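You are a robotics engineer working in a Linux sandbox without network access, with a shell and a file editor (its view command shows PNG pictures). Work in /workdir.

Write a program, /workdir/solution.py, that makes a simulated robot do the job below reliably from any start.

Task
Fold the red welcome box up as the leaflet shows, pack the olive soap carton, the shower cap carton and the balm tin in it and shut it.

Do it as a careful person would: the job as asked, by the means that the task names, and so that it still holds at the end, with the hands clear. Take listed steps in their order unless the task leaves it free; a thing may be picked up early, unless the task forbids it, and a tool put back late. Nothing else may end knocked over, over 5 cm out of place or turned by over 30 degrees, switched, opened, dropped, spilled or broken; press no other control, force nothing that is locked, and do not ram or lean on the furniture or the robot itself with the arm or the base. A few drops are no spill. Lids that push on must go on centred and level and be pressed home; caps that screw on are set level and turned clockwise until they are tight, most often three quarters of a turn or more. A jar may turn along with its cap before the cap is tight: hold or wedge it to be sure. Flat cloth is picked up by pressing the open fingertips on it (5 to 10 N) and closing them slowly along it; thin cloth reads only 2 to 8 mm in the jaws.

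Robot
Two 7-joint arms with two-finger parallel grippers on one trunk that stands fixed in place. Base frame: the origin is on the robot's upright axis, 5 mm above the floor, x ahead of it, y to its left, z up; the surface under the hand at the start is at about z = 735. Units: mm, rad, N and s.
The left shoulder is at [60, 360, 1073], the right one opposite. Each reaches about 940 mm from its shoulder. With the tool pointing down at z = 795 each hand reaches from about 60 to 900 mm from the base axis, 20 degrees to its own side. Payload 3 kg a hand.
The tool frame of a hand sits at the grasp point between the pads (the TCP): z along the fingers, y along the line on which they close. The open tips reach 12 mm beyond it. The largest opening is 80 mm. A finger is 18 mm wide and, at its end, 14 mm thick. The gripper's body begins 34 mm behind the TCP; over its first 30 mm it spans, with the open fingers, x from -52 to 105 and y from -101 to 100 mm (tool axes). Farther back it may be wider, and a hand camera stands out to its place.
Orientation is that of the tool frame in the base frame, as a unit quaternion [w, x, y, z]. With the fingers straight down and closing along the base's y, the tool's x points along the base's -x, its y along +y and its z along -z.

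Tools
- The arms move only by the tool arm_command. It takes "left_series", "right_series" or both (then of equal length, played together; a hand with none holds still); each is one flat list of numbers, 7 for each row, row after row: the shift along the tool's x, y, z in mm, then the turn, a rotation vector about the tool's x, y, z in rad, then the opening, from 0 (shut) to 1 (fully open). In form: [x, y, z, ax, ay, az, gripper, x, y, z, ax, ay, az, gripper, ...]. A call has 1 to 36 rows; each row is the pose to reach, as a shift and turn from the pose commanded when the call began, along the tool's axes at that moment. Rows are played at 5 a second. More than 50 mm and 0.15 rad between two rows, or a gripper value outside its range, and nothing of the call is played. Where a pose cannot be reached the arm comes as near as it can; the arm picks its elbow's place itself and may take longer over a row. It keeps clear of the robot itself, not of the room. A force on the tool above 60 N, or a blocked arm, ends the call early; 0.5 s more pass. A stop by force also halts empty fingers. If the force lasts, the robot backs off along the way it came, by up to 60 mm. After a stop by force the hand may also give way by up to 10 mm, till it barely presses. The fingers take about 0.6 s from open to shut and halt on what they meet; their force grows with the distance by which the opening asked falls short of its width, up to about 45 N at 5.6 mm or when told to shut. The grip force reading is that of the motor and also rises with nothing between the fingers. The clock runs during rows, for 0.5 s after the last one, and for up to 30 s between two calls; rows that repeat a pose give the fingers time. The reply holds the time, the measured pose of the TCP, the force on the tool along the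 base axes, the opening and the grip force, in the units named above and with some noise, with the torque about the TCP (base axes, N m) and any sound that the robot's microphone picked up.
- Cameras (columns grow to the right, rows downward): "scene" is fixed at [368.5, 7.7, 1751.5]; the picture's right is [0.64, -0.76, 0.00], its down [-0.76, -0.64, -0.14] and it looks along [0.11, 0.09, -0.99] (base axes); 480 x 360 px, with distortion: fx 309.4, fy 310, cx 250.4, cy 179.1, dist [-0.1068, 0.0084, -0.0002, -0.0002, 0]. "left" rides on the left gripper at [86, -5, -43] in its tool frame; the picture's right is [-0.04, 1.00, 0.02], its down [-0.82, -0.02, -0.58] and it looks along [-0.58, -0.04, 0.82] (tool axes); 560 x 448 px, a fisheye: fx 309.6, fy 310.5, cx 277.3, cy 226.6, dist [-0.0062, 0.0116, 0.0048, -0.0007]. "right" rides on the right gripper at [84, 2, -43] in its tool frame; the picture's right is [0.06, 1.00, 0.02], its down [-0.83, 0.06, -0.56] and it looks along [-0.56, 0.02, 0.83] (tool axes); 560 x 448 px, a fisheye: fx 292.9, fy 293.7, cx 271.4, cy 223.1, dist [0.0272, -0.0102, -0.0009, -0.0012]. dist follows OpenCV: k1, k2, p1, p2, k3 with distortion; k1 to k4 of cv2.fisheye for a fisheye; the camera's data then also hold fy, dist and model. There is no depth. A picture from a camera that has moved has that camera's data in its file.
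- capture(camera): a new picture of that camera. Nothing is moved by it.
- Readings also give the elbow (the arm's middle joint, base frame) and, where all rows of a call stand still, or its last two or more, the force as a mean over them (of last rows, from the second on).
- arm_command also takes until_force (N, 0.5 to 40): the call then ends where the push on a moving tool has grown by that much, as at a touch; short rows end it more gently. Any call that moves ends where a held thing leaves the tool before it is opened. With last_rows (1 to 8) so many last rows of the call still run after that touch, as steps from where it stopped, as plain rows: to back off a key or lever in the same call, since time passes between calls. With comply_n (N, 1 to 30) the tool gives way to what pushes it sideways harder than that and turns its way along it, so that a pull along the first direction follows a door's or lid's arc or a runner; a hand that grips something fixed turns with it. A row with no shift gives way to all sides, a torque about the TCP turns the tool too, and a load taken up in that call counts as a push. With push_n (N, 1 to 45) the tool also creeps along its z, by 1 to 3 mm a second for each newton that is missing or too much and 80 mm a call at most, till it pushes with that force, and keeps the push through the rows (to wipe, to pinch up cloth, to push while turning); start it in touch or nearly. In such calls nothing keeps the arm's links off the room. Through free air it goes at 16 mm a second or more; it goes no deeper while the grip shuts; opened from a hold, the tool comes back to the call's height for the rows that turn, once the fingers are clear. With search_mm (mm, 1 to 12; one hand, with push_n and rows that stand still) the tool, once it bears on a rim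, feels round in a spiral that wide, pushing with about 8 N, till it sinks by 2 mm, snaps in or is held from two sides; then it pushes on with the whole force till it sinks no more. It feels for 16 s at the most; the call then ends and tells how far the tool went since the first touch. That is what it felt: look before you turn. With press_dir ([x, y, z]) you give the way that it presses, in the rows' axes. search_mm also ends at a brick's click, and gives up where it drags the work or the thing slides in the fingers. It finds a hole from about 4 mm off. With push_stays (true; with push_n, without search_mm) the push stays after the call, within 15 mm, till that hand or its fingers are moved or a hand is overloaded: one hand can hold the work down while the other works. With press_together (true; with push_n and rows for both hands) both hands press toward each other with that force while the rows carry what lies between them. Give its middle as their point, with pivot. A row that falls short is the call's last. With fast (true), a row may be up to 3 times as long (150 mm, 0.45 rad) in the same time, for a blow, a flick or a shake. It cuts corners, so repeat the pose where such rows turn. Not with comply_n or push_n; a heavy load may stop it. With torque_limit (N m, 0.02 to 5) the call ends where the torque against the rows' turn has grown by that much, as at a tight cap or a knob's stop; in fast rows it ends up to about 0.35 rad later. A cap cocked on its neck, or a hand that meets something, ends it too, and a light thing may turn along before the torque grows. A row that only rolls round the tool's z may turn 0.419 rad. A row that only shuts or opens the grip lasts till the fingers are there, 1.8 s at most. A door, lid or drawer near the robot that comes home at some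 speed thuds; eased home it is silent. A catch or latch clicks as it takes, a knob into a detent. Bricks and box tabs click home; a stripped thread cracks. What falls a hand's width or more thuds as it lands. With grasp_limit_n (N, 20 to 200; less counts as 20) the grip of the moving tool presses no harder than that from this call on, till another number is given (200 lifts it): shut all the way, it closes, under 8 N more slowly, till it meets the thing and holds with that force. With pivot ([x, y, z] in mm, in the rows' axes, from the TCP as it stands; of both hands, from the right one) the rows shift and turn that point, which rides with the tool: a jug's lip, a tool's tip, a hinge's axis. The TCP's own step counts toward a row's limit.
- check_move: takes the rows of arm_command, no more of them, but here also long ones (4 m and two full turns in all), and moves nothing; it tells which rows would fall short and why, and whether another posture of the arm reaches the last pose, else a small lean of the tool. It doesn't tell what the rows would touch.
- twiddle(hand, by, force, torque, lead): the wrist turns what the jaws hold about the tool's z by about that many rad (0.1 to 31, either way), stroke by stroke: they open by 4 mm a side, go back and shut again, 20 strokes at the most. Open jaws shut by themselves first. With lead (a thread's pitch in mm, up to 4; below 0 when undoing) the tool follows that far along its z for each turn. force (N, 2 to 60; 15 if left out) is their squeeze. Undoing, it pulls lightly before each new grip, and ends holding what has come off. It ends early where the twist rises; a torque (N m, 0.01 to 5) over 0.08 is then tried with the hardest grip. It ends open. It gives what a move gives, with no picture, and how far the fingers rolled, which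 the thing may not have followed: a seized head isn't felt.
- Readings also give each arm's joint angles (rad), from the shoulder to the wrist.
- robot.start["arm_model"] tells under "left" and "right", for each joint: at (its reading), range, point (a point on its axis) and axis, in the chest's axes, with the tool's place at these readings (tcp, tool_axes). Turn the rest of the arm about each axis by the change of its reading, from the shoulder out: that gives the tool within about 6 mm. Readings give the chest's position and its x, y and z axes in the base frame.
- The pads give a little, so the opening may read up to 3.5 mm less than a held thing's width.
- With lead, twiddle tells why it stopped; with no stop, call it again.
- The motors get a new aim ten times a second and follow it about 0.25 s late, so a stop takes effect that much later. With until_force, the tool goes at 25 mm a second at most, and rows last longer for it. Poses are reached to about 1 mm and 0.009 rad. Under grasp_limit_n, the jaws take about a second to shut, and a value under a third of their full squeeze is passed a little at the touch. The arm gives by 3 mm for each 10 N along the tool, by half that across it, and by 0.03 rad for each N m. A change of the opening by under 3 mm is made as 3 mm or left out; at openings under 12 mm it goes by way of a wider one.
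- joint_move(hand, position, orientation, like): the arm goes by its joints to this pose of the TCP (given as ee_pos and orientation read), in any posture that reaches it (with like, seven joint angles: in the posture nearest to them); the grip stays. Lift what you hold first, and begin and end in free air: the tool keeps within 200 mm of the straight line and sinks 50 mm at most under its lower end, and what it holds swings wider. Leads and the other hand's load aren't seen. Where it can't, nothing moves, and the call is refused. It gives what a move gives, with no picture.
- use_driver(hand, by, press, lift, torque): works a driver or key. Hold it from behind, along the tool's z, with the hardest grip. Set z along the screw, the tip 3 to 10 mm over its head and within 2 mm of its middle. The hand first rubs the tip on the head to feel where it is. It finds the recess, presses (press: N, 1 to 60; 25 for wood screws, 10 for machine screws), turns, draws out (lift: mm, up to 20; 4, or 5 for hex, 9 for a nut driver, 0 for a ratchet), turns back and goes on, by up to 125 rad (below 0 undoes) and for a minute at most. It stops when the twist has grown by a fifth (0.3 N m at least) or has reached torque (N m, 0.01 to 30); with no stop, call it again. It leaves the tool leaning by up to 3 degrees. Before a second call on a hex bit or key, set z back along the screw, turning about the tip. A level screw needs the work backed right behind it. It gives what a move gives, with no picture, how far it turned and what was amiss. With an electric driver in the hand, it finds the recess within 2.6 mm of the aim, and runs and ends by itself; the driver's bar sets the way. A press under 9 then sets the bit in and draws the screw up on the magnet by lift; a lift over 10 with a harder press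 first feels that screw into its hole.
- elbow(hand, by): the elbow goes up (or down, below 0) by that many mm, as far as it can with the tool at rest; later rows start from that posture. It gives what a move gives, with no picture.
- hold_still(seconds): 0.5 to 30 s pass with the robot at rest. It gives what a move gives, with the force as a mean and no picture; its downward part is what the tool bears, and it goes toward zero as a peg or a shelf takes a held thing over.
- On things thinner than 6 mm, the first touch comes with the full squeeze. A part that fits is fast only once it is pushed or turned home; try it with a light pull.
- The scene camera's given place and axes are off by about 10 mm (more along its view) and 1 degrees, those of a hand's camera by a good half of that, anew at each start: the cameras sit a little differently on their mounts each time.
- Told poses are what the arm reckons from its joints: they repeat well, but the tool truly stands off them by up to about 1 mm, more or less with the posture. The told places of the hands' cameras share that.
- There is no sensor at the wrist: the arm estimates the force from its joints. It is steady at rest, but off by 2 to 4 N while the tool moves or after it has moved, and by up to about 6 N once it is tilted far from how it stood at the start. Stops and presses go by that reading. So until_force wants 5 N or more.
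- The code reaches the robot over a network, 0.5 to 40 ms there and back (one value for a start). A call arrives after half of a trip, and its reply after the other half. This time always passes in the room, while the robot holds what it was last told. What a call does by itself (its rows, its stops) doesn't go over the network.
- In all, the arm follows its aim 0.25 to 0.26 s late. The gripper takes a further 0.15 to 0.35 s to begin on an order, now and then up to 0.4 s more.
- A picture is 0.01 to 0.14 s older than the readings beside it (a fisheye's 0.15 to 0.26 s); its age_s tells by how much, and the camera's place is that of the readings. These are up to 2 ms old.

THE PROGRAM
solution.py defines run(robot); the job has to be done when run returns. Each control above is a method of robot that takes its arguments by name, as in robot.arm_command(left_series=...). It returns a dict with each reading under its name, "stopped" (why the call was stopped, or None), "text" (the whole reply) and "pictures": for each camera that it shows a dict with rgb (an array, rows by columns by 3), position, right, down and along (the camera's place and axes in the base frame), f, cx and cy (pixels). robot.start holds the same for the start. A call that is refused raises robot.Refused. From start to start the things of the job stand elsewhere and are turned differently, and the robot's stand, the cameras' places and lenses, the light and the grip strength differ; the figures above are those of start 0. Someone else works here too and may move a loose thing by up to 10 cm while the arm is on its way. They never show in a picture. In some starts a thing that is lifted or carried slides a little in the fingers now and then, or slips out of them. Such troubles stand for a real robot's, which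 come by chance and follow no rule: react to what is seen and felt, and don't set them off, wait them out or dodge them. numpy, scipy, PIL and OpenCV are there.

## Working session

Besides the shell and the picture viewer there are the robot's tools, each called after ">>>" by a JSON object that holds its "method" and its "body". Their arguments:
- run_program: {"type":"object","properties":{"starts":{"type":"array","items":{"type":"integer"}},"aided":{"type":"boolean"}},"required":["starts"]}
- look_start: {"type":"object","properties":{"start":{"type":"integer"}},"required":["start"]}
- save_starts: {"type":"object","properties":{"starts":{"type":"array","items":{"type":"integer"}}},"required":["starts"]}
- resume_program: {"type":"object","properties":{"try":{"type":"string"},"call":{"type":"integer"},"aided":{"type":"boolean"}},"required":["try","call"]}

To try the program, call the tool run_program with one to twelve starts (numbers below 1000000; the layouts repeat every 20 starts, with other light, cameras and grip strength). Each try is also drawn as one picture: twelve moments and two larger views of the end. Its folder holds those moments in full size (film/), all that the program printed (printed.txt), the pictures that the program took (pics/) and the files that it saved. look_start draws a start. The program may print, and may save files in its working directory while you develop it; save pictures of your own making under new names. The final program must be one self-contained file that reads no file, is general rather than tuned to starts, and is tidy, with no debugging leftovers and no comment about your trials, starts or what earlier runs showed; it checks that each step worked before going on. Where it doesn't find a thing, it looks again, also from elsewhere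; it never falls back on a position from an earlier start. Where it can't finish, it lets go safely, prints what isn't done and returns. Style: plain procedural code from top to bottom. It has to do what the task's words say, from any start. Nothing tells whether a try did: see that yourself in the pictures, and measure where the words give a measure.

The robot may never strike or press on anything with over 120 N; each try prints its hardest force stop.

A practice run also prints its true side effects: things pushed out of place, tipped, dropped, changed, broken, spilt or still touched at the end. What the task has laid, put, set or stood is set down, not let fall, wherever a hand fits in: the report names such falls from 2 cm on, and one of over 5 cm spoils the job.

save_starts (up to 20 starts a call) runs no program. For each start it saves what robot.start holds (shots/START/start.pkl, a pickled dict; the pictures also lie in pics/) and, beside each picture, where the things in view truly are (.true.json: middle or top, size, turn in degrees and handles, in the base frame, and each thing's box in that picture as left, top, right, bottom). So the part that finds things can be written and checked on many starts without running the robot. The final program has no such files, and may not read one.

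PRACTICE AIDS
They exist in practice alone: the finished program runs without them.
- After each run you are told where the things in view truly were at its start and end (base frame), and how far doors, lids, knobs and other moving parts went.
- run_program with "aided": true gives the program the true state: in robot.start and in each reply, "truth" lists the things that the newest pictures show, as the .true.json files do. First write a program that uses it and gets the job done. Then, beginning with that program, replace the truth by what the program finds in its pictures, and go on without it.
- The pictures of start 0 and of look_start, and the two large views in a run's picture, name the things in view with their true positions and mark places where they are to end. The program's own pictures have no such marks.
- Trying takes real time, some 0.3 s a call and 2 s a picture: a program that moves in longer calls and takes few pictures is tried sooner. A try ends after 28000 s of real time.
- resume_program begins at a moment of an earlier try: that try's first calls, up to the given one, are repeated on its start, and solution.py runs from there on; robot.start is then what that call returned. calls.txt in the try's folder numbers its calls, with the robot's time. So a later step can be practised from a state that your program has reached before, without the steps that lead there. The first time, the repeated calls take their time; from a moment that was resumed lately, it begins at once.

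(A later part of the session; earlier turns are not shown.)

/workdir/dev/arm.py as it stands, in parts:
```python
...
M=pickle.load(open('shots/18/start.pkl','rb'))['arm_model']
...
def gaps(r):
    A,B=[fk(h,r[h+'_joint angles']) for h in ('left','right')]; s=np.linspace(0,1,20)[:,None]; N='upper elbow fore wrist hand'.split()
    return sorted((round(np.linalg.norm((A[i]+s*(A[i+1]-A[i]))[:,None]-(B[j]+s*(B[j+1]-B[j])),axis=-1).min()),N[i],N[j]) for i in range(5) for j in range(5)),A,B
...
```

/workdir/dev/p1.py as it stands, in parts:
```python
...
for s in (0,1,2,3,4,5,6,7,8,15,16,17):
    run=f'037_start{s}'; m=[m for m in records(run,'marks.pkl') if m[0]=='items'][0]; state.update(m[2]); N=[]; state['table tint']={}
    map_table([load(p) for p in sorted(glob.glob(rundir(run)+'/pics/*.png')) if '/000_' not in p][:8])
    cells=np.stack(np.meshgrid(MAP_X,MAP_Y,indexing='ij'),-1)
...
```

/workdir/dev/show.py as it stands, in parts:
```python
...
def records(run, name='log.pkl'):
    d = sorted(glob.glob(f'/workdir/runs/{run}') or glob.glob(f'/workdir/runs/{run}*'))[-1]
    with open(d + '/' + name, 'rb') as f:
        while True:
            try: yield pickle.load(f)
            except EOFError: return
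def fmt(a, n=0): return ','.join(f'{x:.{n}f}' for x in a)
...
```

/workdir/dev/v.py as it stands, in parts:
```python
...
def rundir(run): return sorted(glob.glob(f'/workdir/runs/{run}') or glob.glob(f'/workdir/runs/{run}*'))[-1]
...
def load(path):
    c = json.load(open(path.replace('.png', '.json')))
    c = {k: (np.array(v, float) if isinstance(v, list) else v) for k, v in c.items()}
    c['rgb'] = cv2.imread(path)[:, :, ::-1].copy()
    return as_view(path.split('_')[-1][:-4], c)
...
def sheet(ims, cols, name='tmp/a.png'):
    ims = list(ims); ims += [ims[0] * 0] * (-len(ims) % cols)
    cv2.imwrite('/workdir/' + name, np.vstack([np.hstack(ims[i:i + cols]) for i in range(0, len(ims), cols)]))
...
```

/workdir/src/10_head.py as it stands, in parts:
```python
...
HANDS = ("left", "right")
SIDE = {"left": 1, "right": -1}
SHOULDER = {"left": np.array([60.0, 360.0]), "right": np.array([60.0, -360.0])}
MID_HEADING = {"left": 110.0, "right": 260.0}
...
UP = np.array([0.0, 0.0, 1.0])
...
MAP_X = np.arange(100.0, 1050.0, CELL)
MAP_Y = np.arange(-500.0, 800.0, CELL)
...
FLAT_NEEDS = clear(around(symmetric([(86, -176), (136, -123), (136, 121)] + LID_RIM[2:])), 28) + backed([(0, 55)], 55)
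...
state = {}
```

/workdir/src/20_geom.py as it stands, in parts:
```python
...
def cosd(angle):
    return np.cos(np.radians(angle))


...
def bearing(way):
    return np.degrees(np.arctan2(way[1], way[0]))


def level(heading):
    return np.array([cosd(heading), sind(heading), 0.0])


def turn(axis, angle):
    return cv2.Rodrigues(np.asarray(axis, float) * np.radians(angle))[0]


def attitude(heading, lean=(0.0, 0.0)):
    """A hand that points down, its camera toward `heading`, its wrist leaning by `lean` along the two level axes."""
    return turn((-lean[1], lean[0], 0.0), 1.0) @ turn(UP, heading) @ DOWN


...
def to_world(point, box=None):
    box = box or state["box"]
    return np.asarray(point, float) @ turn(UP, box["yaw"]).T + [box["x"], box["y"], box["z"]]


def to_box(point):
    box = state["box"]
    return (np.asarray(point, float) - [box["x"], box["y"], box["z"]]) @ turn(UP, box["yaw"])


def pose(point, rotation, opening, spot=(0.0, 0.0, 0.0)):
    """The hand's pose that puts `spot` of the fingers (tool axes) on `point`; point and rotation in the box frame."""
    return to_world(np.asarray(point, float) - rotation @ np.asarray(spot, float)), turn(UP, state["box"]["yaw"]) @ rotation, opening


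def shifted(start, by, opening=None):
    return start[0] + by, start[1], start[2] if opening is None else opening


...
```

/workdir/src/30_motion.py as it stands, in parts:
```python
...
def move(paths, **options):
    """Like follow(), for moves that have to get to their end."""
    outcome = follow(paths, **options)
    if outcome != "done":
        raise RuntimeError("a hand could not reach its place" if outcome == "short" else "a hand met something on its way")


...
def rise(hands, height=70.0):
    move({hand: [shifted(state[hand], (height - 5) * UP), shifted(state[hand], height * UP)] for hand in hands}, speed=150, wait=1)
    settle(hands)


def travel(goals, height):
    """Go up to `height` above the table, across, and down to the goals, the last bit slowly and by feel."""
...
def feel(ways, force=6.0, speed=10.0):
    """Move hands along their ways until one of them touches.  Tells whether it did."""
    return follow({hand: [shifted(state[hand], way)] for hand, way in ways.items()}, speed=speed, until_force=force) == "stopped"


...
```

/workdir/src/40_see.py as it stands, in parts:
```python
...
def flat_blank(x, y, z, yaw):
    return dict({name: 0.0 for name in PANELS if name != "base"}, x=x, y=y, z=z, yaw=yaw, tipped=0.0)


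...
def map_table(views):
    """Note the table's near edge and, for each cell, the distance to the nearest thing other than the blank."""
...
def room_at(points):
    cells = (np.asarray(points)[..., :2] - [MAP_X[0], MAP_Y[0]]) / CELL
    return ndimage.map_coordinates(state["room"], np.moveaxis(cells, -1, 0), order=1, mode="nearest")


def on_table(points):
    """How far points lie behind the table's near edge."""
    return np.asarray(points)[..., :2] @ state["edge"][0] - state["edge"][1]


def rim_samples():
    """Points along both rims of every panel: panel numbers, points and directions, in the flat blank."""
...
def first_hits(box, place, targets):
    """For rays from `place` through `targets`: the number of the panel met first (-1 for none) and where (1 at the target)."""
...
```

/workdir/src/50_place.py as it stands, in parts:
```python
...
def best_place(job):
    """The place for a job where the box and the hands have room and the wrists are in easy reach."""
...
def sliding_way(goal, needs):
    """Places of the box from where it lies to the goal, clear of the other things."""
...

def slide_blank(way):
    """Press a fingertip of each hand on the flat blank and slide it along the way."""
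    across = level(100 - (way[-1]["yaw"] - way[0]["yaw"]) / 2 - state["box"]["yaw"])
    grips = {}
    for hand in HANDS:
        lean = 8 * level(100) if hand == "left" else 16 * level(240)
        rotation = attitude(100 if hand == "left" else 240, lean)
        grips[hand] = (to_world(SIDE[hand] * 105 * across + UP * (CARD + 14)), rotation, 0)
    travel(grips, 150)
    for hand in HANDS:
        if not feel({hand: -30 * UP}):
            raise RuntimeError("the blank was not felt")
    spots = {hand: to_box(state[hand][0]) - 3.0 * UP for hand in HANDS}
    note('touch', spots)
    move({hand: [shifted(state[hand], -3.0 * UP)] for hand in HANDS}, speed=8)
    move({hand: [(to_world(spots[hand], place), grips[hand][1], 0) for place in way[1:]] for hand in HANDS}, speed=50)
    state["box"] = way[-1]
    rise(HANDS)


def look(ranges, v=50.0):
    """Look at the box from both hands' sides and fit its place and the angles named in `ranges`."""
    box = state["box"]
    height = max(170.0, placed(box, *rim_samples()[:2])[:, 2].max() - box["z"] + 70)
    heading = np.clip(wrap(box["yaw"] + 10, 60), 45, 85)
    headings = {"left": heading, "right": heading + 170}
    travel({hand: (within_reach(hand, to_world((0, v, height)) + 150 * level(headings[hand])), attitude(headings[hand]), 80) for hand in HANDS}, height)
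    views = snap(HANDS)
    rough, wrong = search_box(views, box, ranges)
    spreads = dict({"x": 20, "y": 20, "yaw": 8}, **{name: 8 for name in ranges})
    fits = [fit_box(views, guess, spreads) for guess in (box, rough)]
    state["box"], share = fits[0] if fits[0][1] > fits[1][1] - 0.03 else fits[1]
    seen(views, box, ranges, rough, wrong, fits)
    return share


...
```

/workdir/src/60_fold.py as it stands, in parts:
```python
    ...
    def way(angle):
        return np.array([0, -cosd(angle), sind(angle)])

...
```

```bash
cd /workdir && python3 dev/show.py 039_start8 lay_out | cut -c1-260; python3 dev/show.py 039_start1 lay_out | cut -c1-260 | head -22
```

```text
== lay_out
17 t20 L(83.3,-63.3,37.3)F(2,1,0)w0.0 R(-84.0,62.8,38.1)F(0,-1,1)w0.0 box(1,2,0,0)
18 t22 L(84.5,-63.7,17.0)F(1,2,-1) R(-83.4,62.2,17.6)F(1,1,3)
19 t24 L(84.6,-63.3,5.1)F(1,2,0) STOP 
20 t27 R(-83.6,61.8,6.3)F(1,1,3) STOP 
21 t28 L(84.5,-63.3,5.0)F(3,3,5) R(-83.6,61.9,6.3)F(0,0,6)
22 t31 L(37.2,-43.7,4.8)F(5,-1,6) R(-8.8,160.9,6.5)F(-4,-3,7) box(7,39,-14,0)
23 t33 L(84.3,-63.0,72.0)F(0,2,-2) R(-83.4,62.6,72.9)F(0,0,2) box(8,-21,27,0)
24 t35 L(128.6,-27.9,170.0)F(1,0,-2)w79.6 R(-112.5,149.4,169.2)F(-2,2,2)w80.0
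25 t36
28 t39 L(104.5,-16.6,36.6)F(1,3,-2)w0.0 R(-103.5,16.6,37.1)F(0,0,0)w0.0 box(0,2,0,0)
29 t41 L(103.7,-17.1,16.9)F(0,2,-2) R(-103.6,15.8,17.5)F(-2,-1,1)
30 t43 L(103.9,-17.0,5.0)F(0,2,0) STOP 
31 t45 R(-103.8,15.9,6.5)F(0,0,0) STOP 
32 t46 L(103.7,-17.0,4.8)F(2,3,6) R(-103.8,15.9,6.5)F(1,2,4)
33 t52 L(24.7,-14.1,5.2)F(7,-1,8) R(-24.3,188.9,6.5)F(-4,-3,7) box(-7,60,-26,0)
34 t53 L(104.1,-16.9,72.3)F(0,1,1) R(-103.2,16.7,72.6)F(-2,-1,1) box(24,-18,42,0)
35 t56 L(147.3,76.4,170.2)F(-1,1,-1)w80.0 R(-150.5,49.6,169.8)F(-1,0,1)w80.0
36 t57
39 t60 L(104.8,6.8,36.1)F(0,1,0)w0.0 R(-104.6,-8.3,36.7)F(1,0,0)w0.0 box(0,2,0,0)
40 t62 L(104.5,7.0,17.7)F(0,1,-1) R(-104.8,-7.7,17.3)F(-1,1,1)
41 t64 L(104.8,7.4,5.1)F(0,1,-2) STOP 
42 t66 R(-105.0,-7.3,6.5)F(-2,0,2) STOP 
43 t67 L(104.7,7.5,4.9)F(2,2,4) R(-105.0,-7.3,6.4)F(-2,2,7)
44 t71 L(78.8,-33.4,4.9)F(7,7,8) R(-88.9,93.4,6.3)F(-3,-5,7) box(-6,25,-14,0)
45 t72 L(104.8,7.2,71.9)F(-1,0,-1) R(-104.1,-7.3,73.1)F(-1,1,-1) box(4,-5,28,0)
46 t74 L(147.7,76.9,169.7)F(0,1,-4)w80.0 R(-151.0,50.1,169.6)F(0,-1,1)w79.6
47 t75
50 t78 L(102.9,19.2,37.4)F(0,2,-2)w0.0 R(-103.0,-19.4,36.6)F(-1,1,0)w0.0 box(0,2,0,0)
51 t80 L(103.1,19.8,16.4)F(-1,1,-1) R(-102.9,-20.0,17.6)F(0,2,1)
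52 t82 L(103.0,18.9,5.1)F(-2,1,-1) STOP 
53 t84 R(-103.0,-20.0,6.3)F(0,1,2) STOP 
54 t85 L(103.0,19.0,4.9)F(0,3,5) R(-103.0,-20.1,6.3)F(0,3,7)
55 t87 L(99.7,-23.1,5.0)F(4,9,9) R(-101.6,38.2,6.4)F(-3,-3,4) box(-1,11,-5,0)
56 t88 L(102.9,19.1,71.9)F(0,1,-1) R(-102.9,-19.5,73.2)F(1,1,0) box(-2,2,24,0)
57 t90 L(148.0,76.0,170.1)F(0,0,-1)w80.0 R(-150.3,50.0,170.1)F(-1,0,1)w79.6
58 t91
61 t94 L(102.1,23.5,36.4)F(1,1,0)w0.0 R(-102.6,-23.6,36.5)F(-1,1,1)w0.0 box(0,2,0,0)
62 t96 L(102.4,23.2,17.2)F(-1,1,1) R(-102.3,-24.4,17.0)F(0,0,2)
63 t98 L(102.6,23.6,5.2)F(-1,1,2) STOP 
64 t100 R(-102.3,-23.9,6.2)F(-1,0,2) STOP 
65 t101 L(102.5,23.5,5.1)F(0,3,8) R(-102.3,-23.9,6.2)F(-2,2,7)
66 t102 L(105.4,4.9,5.1)F(-1,3,0) R(-104.8,-7.9,6.3)F(0,0,2) box(-1,7,-2,0) STOP stopped in row 4 (left hand): the force on the tool passed i
67 t104 R(-104.8,-7.8,6.4)F(0,0,1)w30.0 box(-1,8,-2,0)
68 t107 R(-115.8,1.1,198.2)F(-1,0,0)
69 t109 L(105.2,4.9,5.2)F(-1,2,-1)w30.0
70 t112 L(112.5,4.8,199.1)F(-1,1,-1)
71 t114 L(145.6,14.7,169.4)F(-2,3,-3)w79.6 R(-137.9,110.5,169.8)F(-1,0,1)w80.0
72 t115
== lay_out
17 t20 L(23.5,102.3,37.5)F(-3,1,-1)w0.0 R(-22.6,-101.6,36.6)F(-3,0,0)w0.0 box(0,0,0,0)
18 t22 L(23.0,102.6,16.6)F(-2,-1,-1) R(-22.4,-102.3,17.0)F(-1,-2,2)
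19 t24 L(22.8,102.3,3.3)F(0,0,0) STOP 
20 t26 R(-23.1,-101.8,4.5)F(-1,0,0) STOP 
21 t27 L(22.8,102.2,3.1)F(-2,0,6) R(-23.1,-101.8,4.4)F(-2,-2,6)
22 t32 L(-99.4,78.5,3.0)F(2,2,7) R(65.2,-51.9,4.0)F(-4,-6,8) box(-33,8,37,0)
23 t34 L(22.5,102.7,70.2)F(0,1,0) R(-23.0,-102.8,71.3)F(-3,2,1) box(-11,12,-28,0)
24 t36 L(148.3,76.1,169.7)F(1,2,-1)w79.5 R(-149.8,49.9,170.5)F(1,2,1)w80.0 box(-12,12,-28,0)
25 t37
28 t40 L(54.0,89.4,36.8)F(-2,1,-1)w0.0 R(-53.9,-89.6,36.6)F(-1,-2,1)w0.0 box(0,1,0,0)
29 t42 L(54.4,89.5,17.2)F(-1,1,0) R(-54.4,-89.7,16.3)F(-1,-1,1)
30 t44 L(54.3,90.1,3.1)F(-2,1,0) STOP 
31 t46 R(-54.2,-89.5,4.3)F(-2,1,1) STOP 
32 t48 L(54.3,89.9,2.9)F(-3,1,8) R(-54.2,-89.5,4.2)F(-2,1,6)
33 t50 L(23.5,99.7,3.0)F(4,0,5) R(8.8,-108.9,4.3)F(-8,0,7) box(5,0,16,0)
34 t52 L(54.5,90.3,69.7)F(-3,1,-2) R(-54.5,-89.7,71.5)F(-2,0,1) box(-7,9,-12,0)
35 t54 L(148.9,77.3,169.8)F(0,0,-2)w80.0 R(-150.2,50.0,169.8)F(0,1,1)w80.0
36 t55
39 t59 L(66.1,81.0,36.9)F(1,0,-2)w0.0 R(-66.6,-81.2,36.6)F(-3,2,1)w0.0 box(0,0,0,0)
40 t60 L(65.7,81.3,17.0)F(-3,-2,-1) R(-65.8,-81.3,16.6)F(-2,0,1)
41 t62 L(65.9,81.3,3.4)F(0,2,0) STOP 
```

```bash
cd /workdir && G=1 python3 dev/show.py 039_start1 fold_sides | cut -c1-330; G=1 python3 dev/show.py 039_start5 84-93 | cut -c1-330;  G=1 python3 dev/show.py 039_start6 136-175 | cut -c1-300
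```

```text
== fold_sides
50 t75 L(161.2,-5.8,27.5)F(-2,1,-1)w0.0 R(-55.5,-0.3,33.0)F(-1,-1,0)w49.9 box(0,0,0,0)
51 t76 L(161.0,-6.3,7.8)F(0,1,-1) R(-55.7,0.0,13.2)F(-1,1,2)
52 t78 R(-55.6,-0.0,3.3)F(0,-1,1) STOP 
53 t80 R(-54.4,0.2,3.2)F(-12,-3,25) box(1,1,0,0)
54 t82 R(-54.3,0.2,3.3)F(-6,-1,25) box(1,0,0,0)
55 t84 L(160.7,-6.5,-0.9)F(-1,-1,-1) r(-54.3,0.3,3.3)F(-6,-1,25) STOP 
56 t86 L(151.5,-6.1,0.1)F(13,-2,-3) r(-54.3,0.4,3.3)F(-6,-1,25) box(1,1,0,0) S+1 [L.f-~S+:-3]
57 t89 L(145.3,-6.0,23.5)F(9,1,-2) r(-54.4,0.3,3.3)F(-6,-1,25) S+29 [L.f-~S+:-3]
58 t93 L(79.2,-6.2,21.2)F(1,2,2) r(-54.4,0.3,3.3)F(-6,-1,25) S+134
59 t104 r(-54.3,0.4,3.3)F(-6,-1,25) FE+-2 BE+-2
60 t106 L(114.9,-5.6,26.6)F(-3,0,0) r(-54.3,0.4,3.3)F(-5,0,26) S+80
61 t107 L(115.0,-5.9,96.4)F(-1,2,-2) r(-54.2,0.4,3.3)F(-6,-1,26) box(1,0,0,0)
62 t109 R(-57.4,-0.4,78.7)F(-1,1,1) box(0,0,0,0)
63 t111 L(56.4,-0.8,32.6)F(-1,1,-2)w50.2 R(-160.8,5.4,26.8)F(0,1,0)w0.0
64 t112 L(56.3,-0.7,12.4)F(-2,-1,-2) R(-160.8,5.7,7.3)F(0,0,1)
65 t114 L(55.7,-0.5,3.6)F(-2,0,-1) box(0,1,0,0) STOP 
66 t116 L(55.9,-0.9,2.9)F(-8,4,25)
67 t118 L(56.0,-0.9,2.8)F(-7,1,27)
68 t120 l(56.0,-0.9,2.8)F(-7,2,26) R(-161.4,5.8,-0.9)F(0,0,0) box(1,0,0,0) STOP 
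69 t122 l(56.2,-1.0,2.8)F(-6,1,26) R(-150.4,6.0,-0.9)F(-12,-1,4)
70 t125 l(57.2,-1.2,2.8)F(-4,1,25) R(-144.3,6.1,20.9)F(-10,0,0) box(2,0,0,0) S-26
71 t129 l(57.4,-1.2,2.8)F(-3,1,24) R(-80.5,6.2,24.7)F(-1,1,5) S-126 | right hand SHORT: row 18 (row 18: the arm would meet the other arm; short by 5.0 mm and 0.0 rad)
72 t131 l(57.6,-1.3,2.8)F(-4,1,25) R(-81.1,7.2,24.5)F(-3,3,2)w29.9 S-134
73 t132 l(57.6,-1.3,2.8)F(-4,1,25) R(-82.5,6.2,30.2)F(-4,2,-1) S-128 | right hand SHORT: row 1 (row 1: the arm would meet the other arm; short by 5.0 mm and 0.0 rad)
74 t134 L(57.0,-1.8,2.9)F(-2,2,24)w58.6 box(3,2,0,0) S-126
75 t137 L(65.1,1.0,189.1)F(-2,1,-1)w58.3 box(4,2,1,0) S-125
76 t140 L(147.7,76.4,169.2)F(-1,1,-2)w80.0 R(-149.6,50.1,169.8)F(-1,0,-1)w80.0 box(29,5,5,0) S-72
77 t141
== fold_ears
84 t166 R(-48.9,75.4,27.0)F(0,0,0)w0.0 box(0,1,0,0) S+76 S-69 FE+-1 FE-86 BE+-1 BE-98 [L.cam~BE+:-11]
85 t168 R(-48.1,76.3,82.2)F(-1,0,0) BE-87 [L.cam~BE+:-11]
86 t169 R(-190.6,0.8,99.8)F(0,0,-1) [L.cam~BE+:-11]
87 t171 L(86.2,0.7,29.0)F(-1,0,-2)w2.7 S+92 [L.cam~BE+:-11]
88 t173 L(85.9,0.4,29.6)F(-1,-1,-2)w35.7 S+81 [L.cam~BE+:-10]
89 t174 L(83.7,24.2,94.6)F(-1,1,-2)
90 t178 L(170.0,-49.7,100.4)F(-1,0,-1)w0.0
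91 t181 R(-111.7,-10.8,100.6)F(-1,2,-1)w43.5 STOP stopped in row 14 (right hand): the arm was blocked; the com | the right forearm leant on something, up to 27 N
92 t182 R(-111.9,-9.6,100.7)F(-1,1,-1)w51.3 | the right forearm leant on something, up to 12 N
93 t184 R(-111.9,-7.4,104.5)F(0,1,0) STOP stopped in row 2 (right hand): the arm was blocked (forearm  | the right forearm leant on something, up to 39 N
== fold_front
137 t263 R(-159.9,-139.8,150.7)F(0,0,0)w70.0 box(0,1,0,0) S+71 S-80 FE+87 FE-85 BE+88 BE-87
138 t267 L(86.8,48.2,81.9)F(1,1,-1)w44.0
139 t268 L(86.1,49.1,61.6)F(0,1,2)
140 t270 L(86.9,34.9,28.4)F(-2,-1,3) [L.body~BE+:4]
141 t272 L(86.6,34.6,29.2)F(-2,-1,2)w2.8 S+90
142 t276 L(72.5,-12.7,29.2)F(1,1,2) box(-6,36,-53,0)
143 t280 R(-1.1,-228.2,28.0)F(0,-1,1) box(-1,1,0,0)
144 t282 R(-0.7,-228.1,6.7)F(0,0,2)
145 t284 R(-0.4,-227.6,-0.0)F(-1,-1,2) STOP 
146 t286 R(-0.7,-215.5,0.3)F(0,-6,2) box(-1,3,0,0)
147 t289 l(86.7,37.1,29.4)F(0,8,1) R(-0.4,-209.2,23.9)F(-1,-8,1)w69.0 box(0,4,-1,0) FW7 WT6 IW6 [R.f+~IW:-3]
148 t292 R(0.3,-169.6,44.1)F(-2,-4,2)w69.5 box(-1,3,-1,0) FW0 WT64 IW18 [R.f+~IW:-3]
149 t297 R(29.9,-71.8,46.5)F(-1,0,9) box(-2,2,-1,0) S-83 FE+89 FE-104 FW85 WT70 IW16 [L.block~R.body:23]
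150 t303 R(29.7,-47.5,41.8)F(0,-4,5)w42.8 S-90 FE+94 FE-106 FW91 WT84 IW14 [L.body~R.body:15]
151 t304 L(85.5,33.8,29.1)F(0,1,-1)w29.8 box(-2,4,-1,0) [L.body~R.body:13]
152 t306 L(85.4,87.4,148.3)F(-1,1,-1) S+89 FE-104
153 t312 R(29.7,-56.5,27.3)F(-4,2,18)w17.5 box(-2,3,0,0) FE+90 FE-90 FW89 WT93 IW68
154 t313 R(29.8,-56.4,27.3)F(-4,2,19)w17.2
155 t314 R(30.0,-56.8,27.3)F(-3,3,18)w17.5
156 t315 R(30.1,-56.9,27.3)F(-1,5,17) box(-2,2,0,0) IW69
157 t316 R(30.1,-57.0,27.3)F(-7,1,31)
158 t318 R(30.5,-56.9,27.5)F(-7,1,31)w17.0 S-89 WT91 IW71
159 t319 R(30.3,-57.8,27.6)F(-2,3,18)
160 t320 R(30.3,-57.8,27.6)F(-2,3,18)
161 t321 R(30.3,-57.8,27.6)F(-9,-1,34)
162 t322 R(30.3,-57.8,27.6)F(-13,-3,42)
163 t323 R(30.4,-57.2,27.6)F(-12,-2,42)w16.5 WT87 IW75
164 t324 R(30.4,-57.8,27.6)F(-2,3,18)w17.0 WT89 IW74
165 t325 R(30.4,-57.9,27.6)F(-2,3,18)
166 t326 R(30.5,-57.9,27.6)F(-9,-1,34)
167 t328 R(30.6,-57.8,27.6)F(-16,-5,49)
168 t329 R(28.8,-63.4,11.4)F(1,0,1)w24.5 box(-2,-8,0,1) WT92 IW69 [R.body~FE+:4 R.body~FW:3 R.body~WT:2 R.body~IW:3 R.cam~S-:5 R.cam~FE-:3 R.cam~FW:2 R.cam~WT:1 R.cam~IW:2]
169 t330 R(30.1,-62.2,9.1)F(-2,-2,10)w25.0 box(-1,-7,0,0) [R.body~FE+:3 R.body~FW:2 R.body~WT:1 R.body~IW:2 R.cam~S-:4 R.cam~FE-:2 R.cam~WT:-1 R.cam~IW:1]
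170 t331 R(31.1,-61.7,7.3)F(-4,-3,21) box(0,-7,0,0) [R.body~FE+:2 R.body~FW:0 R.body~WT:-1 R.body~IW:0 R.cam~S-:5 R.cam~FE-:0 R.cam~FW:-1 R.cam~WT:-3 R.cam~IW:-1]
171 t332 R(31.4,-61.5,7.3)F(-6,-4,26) box(0,-6,0,0) [R.body~FE+:2 R.body~WT:-1 R.cam~S-:5 R.cam~FE-:-0 R.cam~FW:-1 R.cam~WT:-3 R.cam~IW:-1]
172 t334 R(29.1,-62.7,93.4)F(-1,-1,-1)w24.5 box(-1,-28,2,30) WT90 IW70 [R.f+~WT:-6 R.f+~IW:-6]
173 t336 L(130.0,95.1,169.8)F(-3,-1,-2)w79.5 R(-140.0,-30.4,169.9)F(0,-1,0)w80.0 box(-15,-14,10,0) S+81 S-80 FE+87 FE-85 FW51 WT55 IW42
174 t337
```

```bash
cd /workdir && G=1 python3 dev/show.py 039_start6 183-203 | cut -c1-200; cat dev/arm.py dev/joints.py; python3 - <<'E'
import sys; sys.path.insert(0,'dev')
from show import *
for run,ns in (('039_start5',(50,63,69,71,72,75,78,81,86,90,91)),('039_start1',(58,71))):
  for r in records(run):
    if r['n'] in ns and 'left_elbow' in r: print(run[4:],r['n'],'L',fmt(r['left_joint angles'],2),'R',fmt(r['right_joint angles'],2),fmt(r['right_elbow']),fmt(r['right_ee_pos']))
E
```

```text
== fold_front+
183 t352 R(-0.6,-227.9,27.4)F(0,-2,-1)w70.0 box(-1,2,0,0) S+90 S-80 FE+87 FE-85 BE+87 BE-86 FW51 WT55 IW42
184 t353 R(-1.2,-227.3,7.0)F(0,-1,1)
185 t356 R(-0.9,-227.5,0.4)F(0,0,3) STOP 
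186 t357 R(-1.1,-213.5,0.4)F(0,0,1)
187 t361 R(-1.3,-203.8,24.3)F(0,1,0)
188 t363 R(-0.8,-166.2,42.5)F(0,-2,1)
189 t369 R(28.9,-69.9,46.7)F(0,-1,6) box(0,1,0,0) S-82 FE+88 FE-101 FW71 WT59 IW45 [L.block~R.body:23]
190 t375 R(28.3,-45.4,41.5)F(-1,-4,3)w43.0 box(-1,3,-1,0) S-85 FE+90 FE-94 FW89 [L.body~R.body:12]
191 t376 L(85.8,34.3,28.9)F(0,1,0)w29.8 box(0,7,0,0) S+85 FE-89 FW86 WT62 IW48 [L.body~R.body:10]
192 t378 L(85.7,87.3,146.9)F(0,0,0)
193 t384 R(29.3,-55.6,25.1)F(-3,4,14)w17.0 box(0,4,0,0) S+89 S-89 FW89 WT84 IW81
194 t386 R(29.6,-57.0,25.1)F(-1,3,13)w13.5 box(0,3,0,0) FE-90 FW90 WT73 IW97
195 t387 R(30.1,-58.5,24.9)F(2,3,13)w14.8 box(0,2,0,0) FW89 WT76 IW94
196 t388 R(29.8,-59.6,24.7)F(0,2,14)w10.5 box(0,3,0,0) FW90 WT69 IW108
197 t389 R(30.5,-59.5,23.5)F(-5,-3,26) box(1,3,0,0) WT80 IW101 | heard: click, click
198 t390 R(30.8,-59.2,23.1)F(-8,-5,32)
199 t391 R(28.4,-61.1,11.9)F(0,-1,2)w23.5 WT81 IW98 [R.body~FE+:6 R.body~FW:5 R.body~WT:3 R.cam~S-:5 R.cam~FE-:5 R.cam~FW:4 R.cam~WT:2 R.cam~IW:3]
200 t392 R(29.8,-60.2,8.5)F(-1,-2,8) box(2,4,0,0) [R.body~FE+:2 R.body~FW:2 R.body~WT:-1 R.body~IW:1 R.cam~S-:2 R.cam~FE-:1 R.cam~FW:0 R.cam~WT:-2 R.cam~IW:-1]
201 t394 R(30.2,-58.8,7.5)F(-6,-2,21) FE+90 WT89 IW90 [R.body~FW:1 R.body~WT:-1 R.cam~S-:2 R.cam~FE-:-0 R.cam~FW:-1 R.cam~WT:-3 R.cam~IW:-1]
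202 t394 R(30.2,-58.7,7.4)F(-8,-3,26) [R.body~FE+:2 R.body~FW:1 R.body~WT:-1 R.body~IW:1 R.cam~S-:2 R.cam~FE-:-0 R.cam~FW:-1 R.cam~WT:-3 R.cam~IW:-1]
203 t396 R(28.5,-60.6,92.8)F(-1,-1,0)
import sys,pickle; sys.path.insert(0,'dev')
from show import records
import numpy as np
from scipy.spatial.transform import Rotation as Ro
M=pickle.load(open('shots/18/start.pkl','rb'))['arm_model']
def fk(h,q):
    m=M[h]; R=np.eye(3); t=np.zeros(3); P=[]
    for k in range(7):
        p=np.array(m['point'][k]); P.append(R@p+t); Q=Ro.from_rotvec(np.array(m['axis'][k])*(q[k]-m['at'][k])).as_matrix()
        t=t+R@(p-Q@p); R=R@Q
    P.append(R@np.array(m['tcp'])+t); return np.array(P)[[0,2,3,4,6,7]]+[0,0,1073]
def gaps(r):
    A,B=[fk(h,r[h+'_joint angles']) for h in ('left','right')]; s=np.linspace(0,1,20)[:,None]; N='upper elbow fore wrist hand'.split()
    return sorted((round(np.linalg.norm((A[i]+s*(A[i+1]-A[i]))[:,None]-(B[j]+s*(B[j+1]-B[j])),axis=-1).min()),N[i],N[j]) for i in range(5) for j in range(5)),A,B
if __name__=='__main__':
    for run,n in [a.split(':') for a in sys.argv[1:]]:
        r=[r for r in records(run) if r['n']==int(n)][0]; g,A,B=gaps(r); print(run,n,g[:6]); print(A[2:].round().tolist(),B[2:].round().tolist())
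import sys; sys.path.insert(0,'dev')
from show import records
import numpy as np
for h in ('left','right'):
    last=np.zeros(7); print(h)
    for run in sys.argv[2:]:
        for r in records(run):
            q=r.get(h+'_joint angles')
            if q and np.abs(np.array(q)-last)[[0,2,4]].max()>float(sys.argv[1]):
                last=np.array(q); print(r['n'],r['tag'],*[f'{x:.0f}' for x in r[h+'_ee_pos']],'|',*[f'{x:.1f}' for x in q])
start5 50 L 0.04,0.36,0.14,2.24,0.25,0.62,-1.49 R 0.65,0.74,0.14,1.98,-0.16,0.26,-0.18 271,-185,1250 491,98,748
start5 63 L 0.07,0.57,0.21,2.28,0.14,0.34,-1.94 R 0.39,0.43,0.36,2.28,-0.29,0.27,-0.71 234,-256,1329 456,48,841
start5 69 L -0.08,0.01,0.18,2.52,0.00,0.61,-1.79 R 0.31,0.36,0.33,2.32,-0.18,0.39,-0.31 228,-279,1341 483,-25,843
start5 71 L -0.15,0.41,0.41,2.40,1.10,0.18,-1.31 R 0.31,0.36,0.33,2.32,-0.18,0.39,-0.31 228,-279,1341 483,-25,843
start5 72 L -0.14,0.54,0.43,2.32,1.18,0.12,-1.40 R 0.31,0.36,0.33,2.32,-0.18,0.39,-0.31 228,-279,1341 483,-25,843
start5 75 L -0.14,0.54,0.43,2.32,1.18,0.12,-1.40 R 0.28,0.70,0.31,2.02,-0.16,0.39,-0.42 307,-263,1263 549,-5,760
start5 78 L -0.14,0.54,0.42,2.32,1.17,0.12,-1.40 R 0.14,0.86,0.54,1.86,-0.02,0.38,-0.59 338,-279,1225 565,67,770
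start5 81 L -0.14,0.54,0.43,2.32,1.18,0.12,-1.40 R 0.89,0.57,0.03,2.26,-0.42,0.20,0.23 209,-173,1295 374,86,759
start5 86 L -0.14,0.54,0.43,2.32,1.18,0.12,-1.40 R 0.46,0.27,0.26,2.46,-0.09,0.32,-0.29 196,-269,1356 429,-20,842
start5 90 L 0.25,0.48,-0.13,2.04,0.24,0.68,-2.12 R 0.46,0.27,0.26,2.46,-0.09,0.33,-0.29 196,-270,1356 429,-20,843
start5 91 L 0.25,0.48,-0.13,2.04,0.24,0.68,-2.12 R -0.09,0.61,0.78,2.17,-0.09,0.46,-1.84 293,-322,1299 478,42,843
start1 58 L -0.23,0.41,0.23,2.46,0.15,0.42,-1.84 R 1.05,0.86,-0.00,1.71,-0.09,0.39,0.29 206,-106,1218 408,242,753
start1 71 L -0.24,0.44,0.26,2.52,0.04,0.30,-2.34 R 0.98,0.75,0.07,1.85,-0.28,0.33,-0.16 209,-127,1247 386,226,775
```

```bash
cd /workdir && python3 dev/arm.py 039_start1:58 039_start1:71; python3 - <<'E'
import sys; sys.path.insert(0,'dev')
from show import *
from arm import gaps, M
import itertools
for tag,rs in itertools.groupby([r for r in records('039_start6') if 'left_elbow' in r], key=lambda r:r['tag']):
    rs=list(rs); r=min(rs,key=lambda r:r['right_elbow'][1]); g=min((gaps(q)[0][0],q['n']) for q in rs)
    print(tag,r['n'],fmt(r['right_elbow']),'R',fmt(r['right_joint angles'],1),'gap',g, 'maxL',fmt(np.abs([q['left_joint angles'] for q in rs]).max(0),1))
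print(M['left']['range'], M['right']['range'])
E
```

```text
039_start1 58 [(141, 'hand', 'hand'), (171, 'hand', 'wrist'), (173, 'wrist', 'hand'), (173, 'wrist', 'wrist'), (197, 'fore', 'hand'), (197, 'fore', 'wrist')]
[[258.0, 387.0, 1331.0], [446.0, 360.0, 987.0], [518.0, 356.0, 869.0], [505.0, 341.0, 771.0]] [[206.0, -106.0, 1218.0], [346.0, 135.0, 940.0], [395.0, 228.0, 851.0], [407.0, 242.0, 752.0]]
039_start1 71 [(144, 'hand', 'hand'), (165, 'wrist', 'hand'), (165, 'wrist', 'wrist'), (176, 'fore', 'hand'), (176, 'fore', 'wrist'), (181, 'hand', 'wrist')]
[[265.0, 389.0, 1325.0], [421.0, 350.0, 967.0], [497.0, 339.0, 851.0], [486.0, 327.0, 753.0]] [[209.0, -127.0, 1247.0], [333.0, 110.0, 959.0], [371.0, 210.0, 872.0], [386.0, 226.0, 774.0]]
survey 1 -28,-383,1387 R 0.3,-0.5,0.1,2.6,0.1,1.1,0.0 gap ((253, 'fore', 'hand'), 10) maxL 0.4,0.3,0.1,2.4,0.5,1.5,2.1
lay_out 35 172,-258,1362 R 0.7,0.2,0.0,2.2,-0.0,0.7,-0.6 gap ((211, 'hand', 'hand'), 17) maxL 0.5,0.6,0.4,2.6,0.8,0.6,2.0
fold_sides 87 173,-263,1363 R 0.6,0.2,0.2,2.2,-0.1,0.7,-0.3 gap ((140, 'hand', 'hand'), 69) maxL 0.5,0.6,0.3,2.5,0.5,0.7,2.1
fold_ears 113 309,-299,1275 R 0.0,0.7,0.6,2.0,0.1,0.6,-2.3 gap ((151, 'fore', 'hand'), 107) maxL 0.6,0.8,0.4,2.6,1.4,1.1,3.0
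fold_front 138 257,-268,1317 R 0.4,0.5,0.1,1.9,-0.1,0.8,-0.6 gap ((107, 'hand', 'hand'), 151) maxL 0.7,0.6,0.8,2.6,0.9,0.8,2.1
fold_front+ 177 136,-293,1384 R 0.7,0.1,0.0,2.5,-0.0,0.6,0.3 gap ((104, 'hand', 'hand'), 191) maxL 0.8,0.6,0.9,2.5,0.4,0.8,2.1
fold_back 208 78,-364,1399 R 0.6,-0.2,-0.2,2.4,-0.1,0.9,0.5 gap ((220, 'fore', 'hand'), 218) maxL 1.4,1.5,1.4,2.6,1.1,1.6,1.9
fold_flap 223 78,-365,1399 R 0.6,-0.2,-0.2,2.4,-0.1,0.9,0.5 gap ((268, 'hand', 'hand'), 235) maxL 2.6,1.0,2.6,2.6,1.2,1.0,3.6
fold_wings 266 170,-300,1375 R 0.4,0.1,0.2,2.2,-0.0,0.8,-0.6 gap ((117, 'hand', 'hand'), 249) maxL 2.5,1.1,2.3,2.2,1.2,1.1,0.9
set_tray_down 270 71,-347,1399 R 0.4,-0.2,0.1,2.4,0.0,0.9,0.4 gap ((271, 'hand', 'hand'), 272) maxL 1.1,0.7,1.0,2.6,0.7,1.1,2.5
pack 284 70,-346,1399 R 0.3,-0.2,0.1,2.4,0.0,0.9,0.4 gap ((518, 'wrist', 'hand'), 284) maxL 0.4,0.4,0.3,2.6,0.2,0.9,0.1
pack oliv 286 104,-366,1397 R 1.1,-0.2,-0.5,2.3,-0.0,1.1,0.6 gap ((400, 'hand', 'hand'), 302) maxL 0.4,0.4,0.3,2.6,0.2,0.9,0.1
pack show 304 103,-367,1397 R 1.1,-0.2,-0.5,2.3,-0.0,1.1,0.6 gap ((390, 'hand', 'hand'), 320) maxL 0.4,0.4,0.3,2.6,0.2,0.9,0.1
pack balm 321 108,-376,1396 R 1.2,-0.2,-0.7,2.3,-0.1,1.1,0.6 gap ((288, 'wrist', 'hand'), 340) maxL 0.4,0.5,0.5,2.6,0.3,1.0,1.9
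shut 343 88,-383,1398 R 0.9,-0.2,-0.5,2.4,-0.1,0.9,0.6 gap ((119, 'hand', 'hand'), 353) maxL 2.8,1.1,2.3,2.6,0.9,1.1,3.0
[[-2.86234, 2.86234], [-1.72788, 1.72788], [-2.86234, 2.86234], [0.10472, 3.03687], [-2.86234, 2.86234], [-0.57596, 3.12414], [-3.64774, 2.07694]] [[-2.86234, 2.86234], [-1.72788, 1.72788], [-2.86234, 2.86234], [0.10472, 3.03687], [-2.86234, 2.86234], [-0.57596, 3.12414], [-3.64774, 2.07694]]
```

```bash
cd /workdir && python3 - <<'E'
p='src/50_place.py'; s=open(p).read()
a=s.index('def slide_blank(way):'); b=s.index('def look(')
s=s[:a]+'''def edge_spots():
    """Points on the flat blank's outer edge that the fingertips can get at, and the ways into the card there."""
    _, points, ways = (part[::6] for part in rim_samples())
    points, inward = points * [1, 1, 0], np.cross(UP, ways)
    fits = [(first_hits(flat_blank(0, 0, 0, 0), 1e4 * UP, points + depth * inward + aside * ways)[0] >= 0) == (depth > 0)
            for depth, width in ((4, 8), (-6, 18), (-30, 18)) for aside in (-width, width)]
    return points[np.all(fits, axis=0)], inward[np.all(fits, axis=0)]


def pushing_heading(hand, inward):
    """In the box frame: the heading at which the hand lies along an edge, its camera away from the other hand."""
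    usual = 180 - 45 * SIDE[hand] - state["box"]["yaw"]
    return (bearing(inward) - usual + 90) % 180 + usual - 90


def can_push(hand, point, inward, place):
    heading = pushing_heading(hand, inward)
    parts = to_world(point - 16 * inward + [[0, 0, 0], 110 * level(heading), 105 * level(heading + 90), 105 * level(heading - 90)], place)
    in_reach = 320 < np.linalg.norm(parts[0, :2] - SHOULDER[hand]) < 765 and abs(heading + place["yaw"] - MID_HEADING[hand]) < 135
    return in_reach and on_table(parts[0]) > 15 and np.all(room_at(parts) > [22, 5, 5, 5])


def follows(points, inward, before, after):
    """For each pair of edge points: whether fingers that push there take the blank from one place to the next without sliding off."""
    middle = np.array([0.0, 50.0, 0.0])
    push = (to_world(middle, after) - to_world(middle, before)) @ turn(UP, before["yaw"])
    twist = 135 * np.radians(after["yaw"] - before["yaw"])
    between, half = (points[:, None] + points) / 2 - middle, (points[:, None] - points) / 2
    length = np.linalg.norm(half, axis=-1, keepdims=True) + 1
    couple = np.cross(UP, half) * (135 * twist - np.cross(between, push)[..., 2:]) / (2 * length ** 2)
    shares = couple + np.linspace(-0.9, 0.9, 19)[:, None, None, None] * np.hypot(np.linalg.norm(push), twist) * half / length
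    grips = [np.sum(force * way, axis=-1) > cosd(24) * np.linalg.norm(force, axis=-1) for force, way in ((push / 2 + shares, inward[:, None]), (push / 2 - shares, inward))]
    return np.any(grips[0] & grips[1], axis=0)


def best_push(way):
    """Where the hands can push the blank farthest along its way: each hand's point and way in, and the places gone through."""
    points, inward = edge_spots()
    apart = points[:, None] - points
    going, steps = np.linalg.norm(apart, axis=-1) > 220, 0
    for before, after in zip(way, way[1:]):
        left, right = ([all(can_push(hand, *spot, place) for place in (before, after)) for spot in zip(points, inward)] for hand in HANDS)
        going = going & np.outer(left, right) & (apart @ level(100 - after["yaw"]) > 130) & (apart @ level(100 - before["yaw"]) > 130) & follows(points, inward, before, after)
        steps = steps + going
    pair = np.unravel_index(np.argmax(steps + ndimage.uniform_filter(steps / len(way))), steps.shape)
    return {hand: (points[index], inward[index]) for hand, index in zip(HANDS, pair)}, way[1:steps[pair] + 1]


def push_blank(spots, way):
    """Set the fingertips on the table beside the blank's edges and push it along the way."""
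    rotations = {hand: attitude(pushing_heading(hand, inward)) for hand, (_, inward) in spots.items()}
    travel({hand: pose(point - 16 * inward + 10 * UP, rotations[hand], 0) for hand, (point, inward) in spots.items()}, 120)
    paths = {}
    for hand, (point, inward) in spots.items():
        if not feel({hand: -20 * UP}):
            raise RuntimeError("the table was not felt")
        tip = point - 8.5 * inward + (to_box(state[hand][0])[2] - 1) * UP
        paths[hand] = [(to_world(tip, place), turn(UP, place["yaw"]) @ rotations[hand], 0) for place in [state["box"]] + way]
    move(paths, speed=50)
    state["box"] = way[-1]
    move({hand: [shifted(state[hand], turn(UP, way[-1]["yaw"]) @ (2 * UP - 6 * inward))] for hand, (_, inward) in spots.items()})
    rise(HANDS)


'''+s[b:]
open(p,'w').write(s)
E
cat > dev/p3.py <<'E'
import sys; sys.path.insert(0,'dev')
from v import *
import v as V
out=[]; V.note=lambda *a: None
if not os.path.exists('tmp/maps.pkl'):
    D={}
    for s in (0,1,2,3,4,5,6,7,8,15,16,17):
        run=f'037_start{s}'; m=[m for m in records(run,'marks.pkl') if m[0]=='items'][0]; state.update(m[2]); state['table tint']={}
        map_table([load(p) for p in sorted(glob.glob(rundir(run)+'/pics/*.png')) if '/000_' not in p][:8]); D[s]=dict(state)
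    pickle.dump(D,open('tmp/maps.pkl','wb'))
print(len(edge_spots()[0]))
for s,st in pickle.load(open('tmp/maps.pkl','rb')).items():
    state.update(st); goal=best_place('walls'); txt=f"{s} ({state['box']['x']:.0f},{state['box']['y']:.0f},{state['box']['yaw']:.0f})->({goal['x']:.0f},{goal['y']:.0f},{goal['yaw']:.0f}):"
    cells=np.stack(np.meshgrid(MAP_X,MAP_Y,indexing='ij'),-1)
    im=np.zeros(state['room'].shape+(3,),np.uint8); im[state['room']>0]=(90,110,90); im[on_table(cells)<0]=(40,40,40); im=cv2.resize(im,None,fx=2,fy=2,interpolation=0)
    px=lambda P: np.round((P[...,1::-1]-[MAP_Y[0],MAP_X[0]])/2).astype(np.int32)
    for k,col in enumerate(((0,0,255),(0,255,255),(0,255,0),(255,100,0),(255,255,255))):
        box=state['box']; cv2.polylines(im,[px(to_world(np.pad(np.array(FLAT_NEEDS)[:-1,:2],((0,0),(0,1)))))],1,col)
        if abs(goal["yaw"] - box["yaw"]) < 7 and np.hypot(goal["x"] - box["x"], goal["y"] - box["y"]) < 15: txt+=' OK'; break
        t=time.time(); way=sliding_way(goal,FLAT_NEEDS); spots,part=best_push(way); txt+=f' {len(part)}/{len(way)-1}'
        if not part: break
        for h in HANDS: cv2.putText(im,h[0],tuple(px(to_world(spots[h][0]))),0,0.6,col,2); cv2.polylines(im,[px(np.array([to_world(spots[h][0],p) for p in [box]+part]))],0,col,2)
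        state['box']=part[-1]
    print(txt, round(time.time()-t,1))
    im=im[::-1,::-1][20:420,50:600].copy(); cv2.putText(im,str(s),(5,20),0,0.7,(0,255,255),2); out.append(cv2.resize(im,None,fx=.8,fy=.8,interpolation=cv2.INTER_AREA))
sheet(out,4)
E
python3 dev/p3.py
```

```text
56
0 (495,365,-160)->(510,236,-295): 3/23 3/21 1/19 3/18 3/16 0.2
1 (469,268,-10)->(454,284,55): 11/11 OK 0.2
2 (559,135,-15)->(542,156,65): 0/13 0.3
3 (462,357,8)->(438,292,55): 10/10 OK 0.2
4 (525,250,24)->(486,124,55): 10/10 OK 0.2
5 (572,239,-7)->(518,148,65): 8/14 7/7 OK 0.1
6 (564,240,-168)->(542,156,-295): 5/21 10/16 8/8 OK 0.1
7 (574,187,155)->(542,156,65): 9/15 8/8 OK 0.1
8 (687,211,158)->(614,108,75): 1/16 2/15 0/14 0.2
15 (673,202,120)->(590,132,65): 10/12 4/4 OK 0.1
16 (585,182,28)->(550,196,65): 3/8 5/6 OK 0.1
17 (519,92,27)->(542,156,65): 0/9 0.2
```

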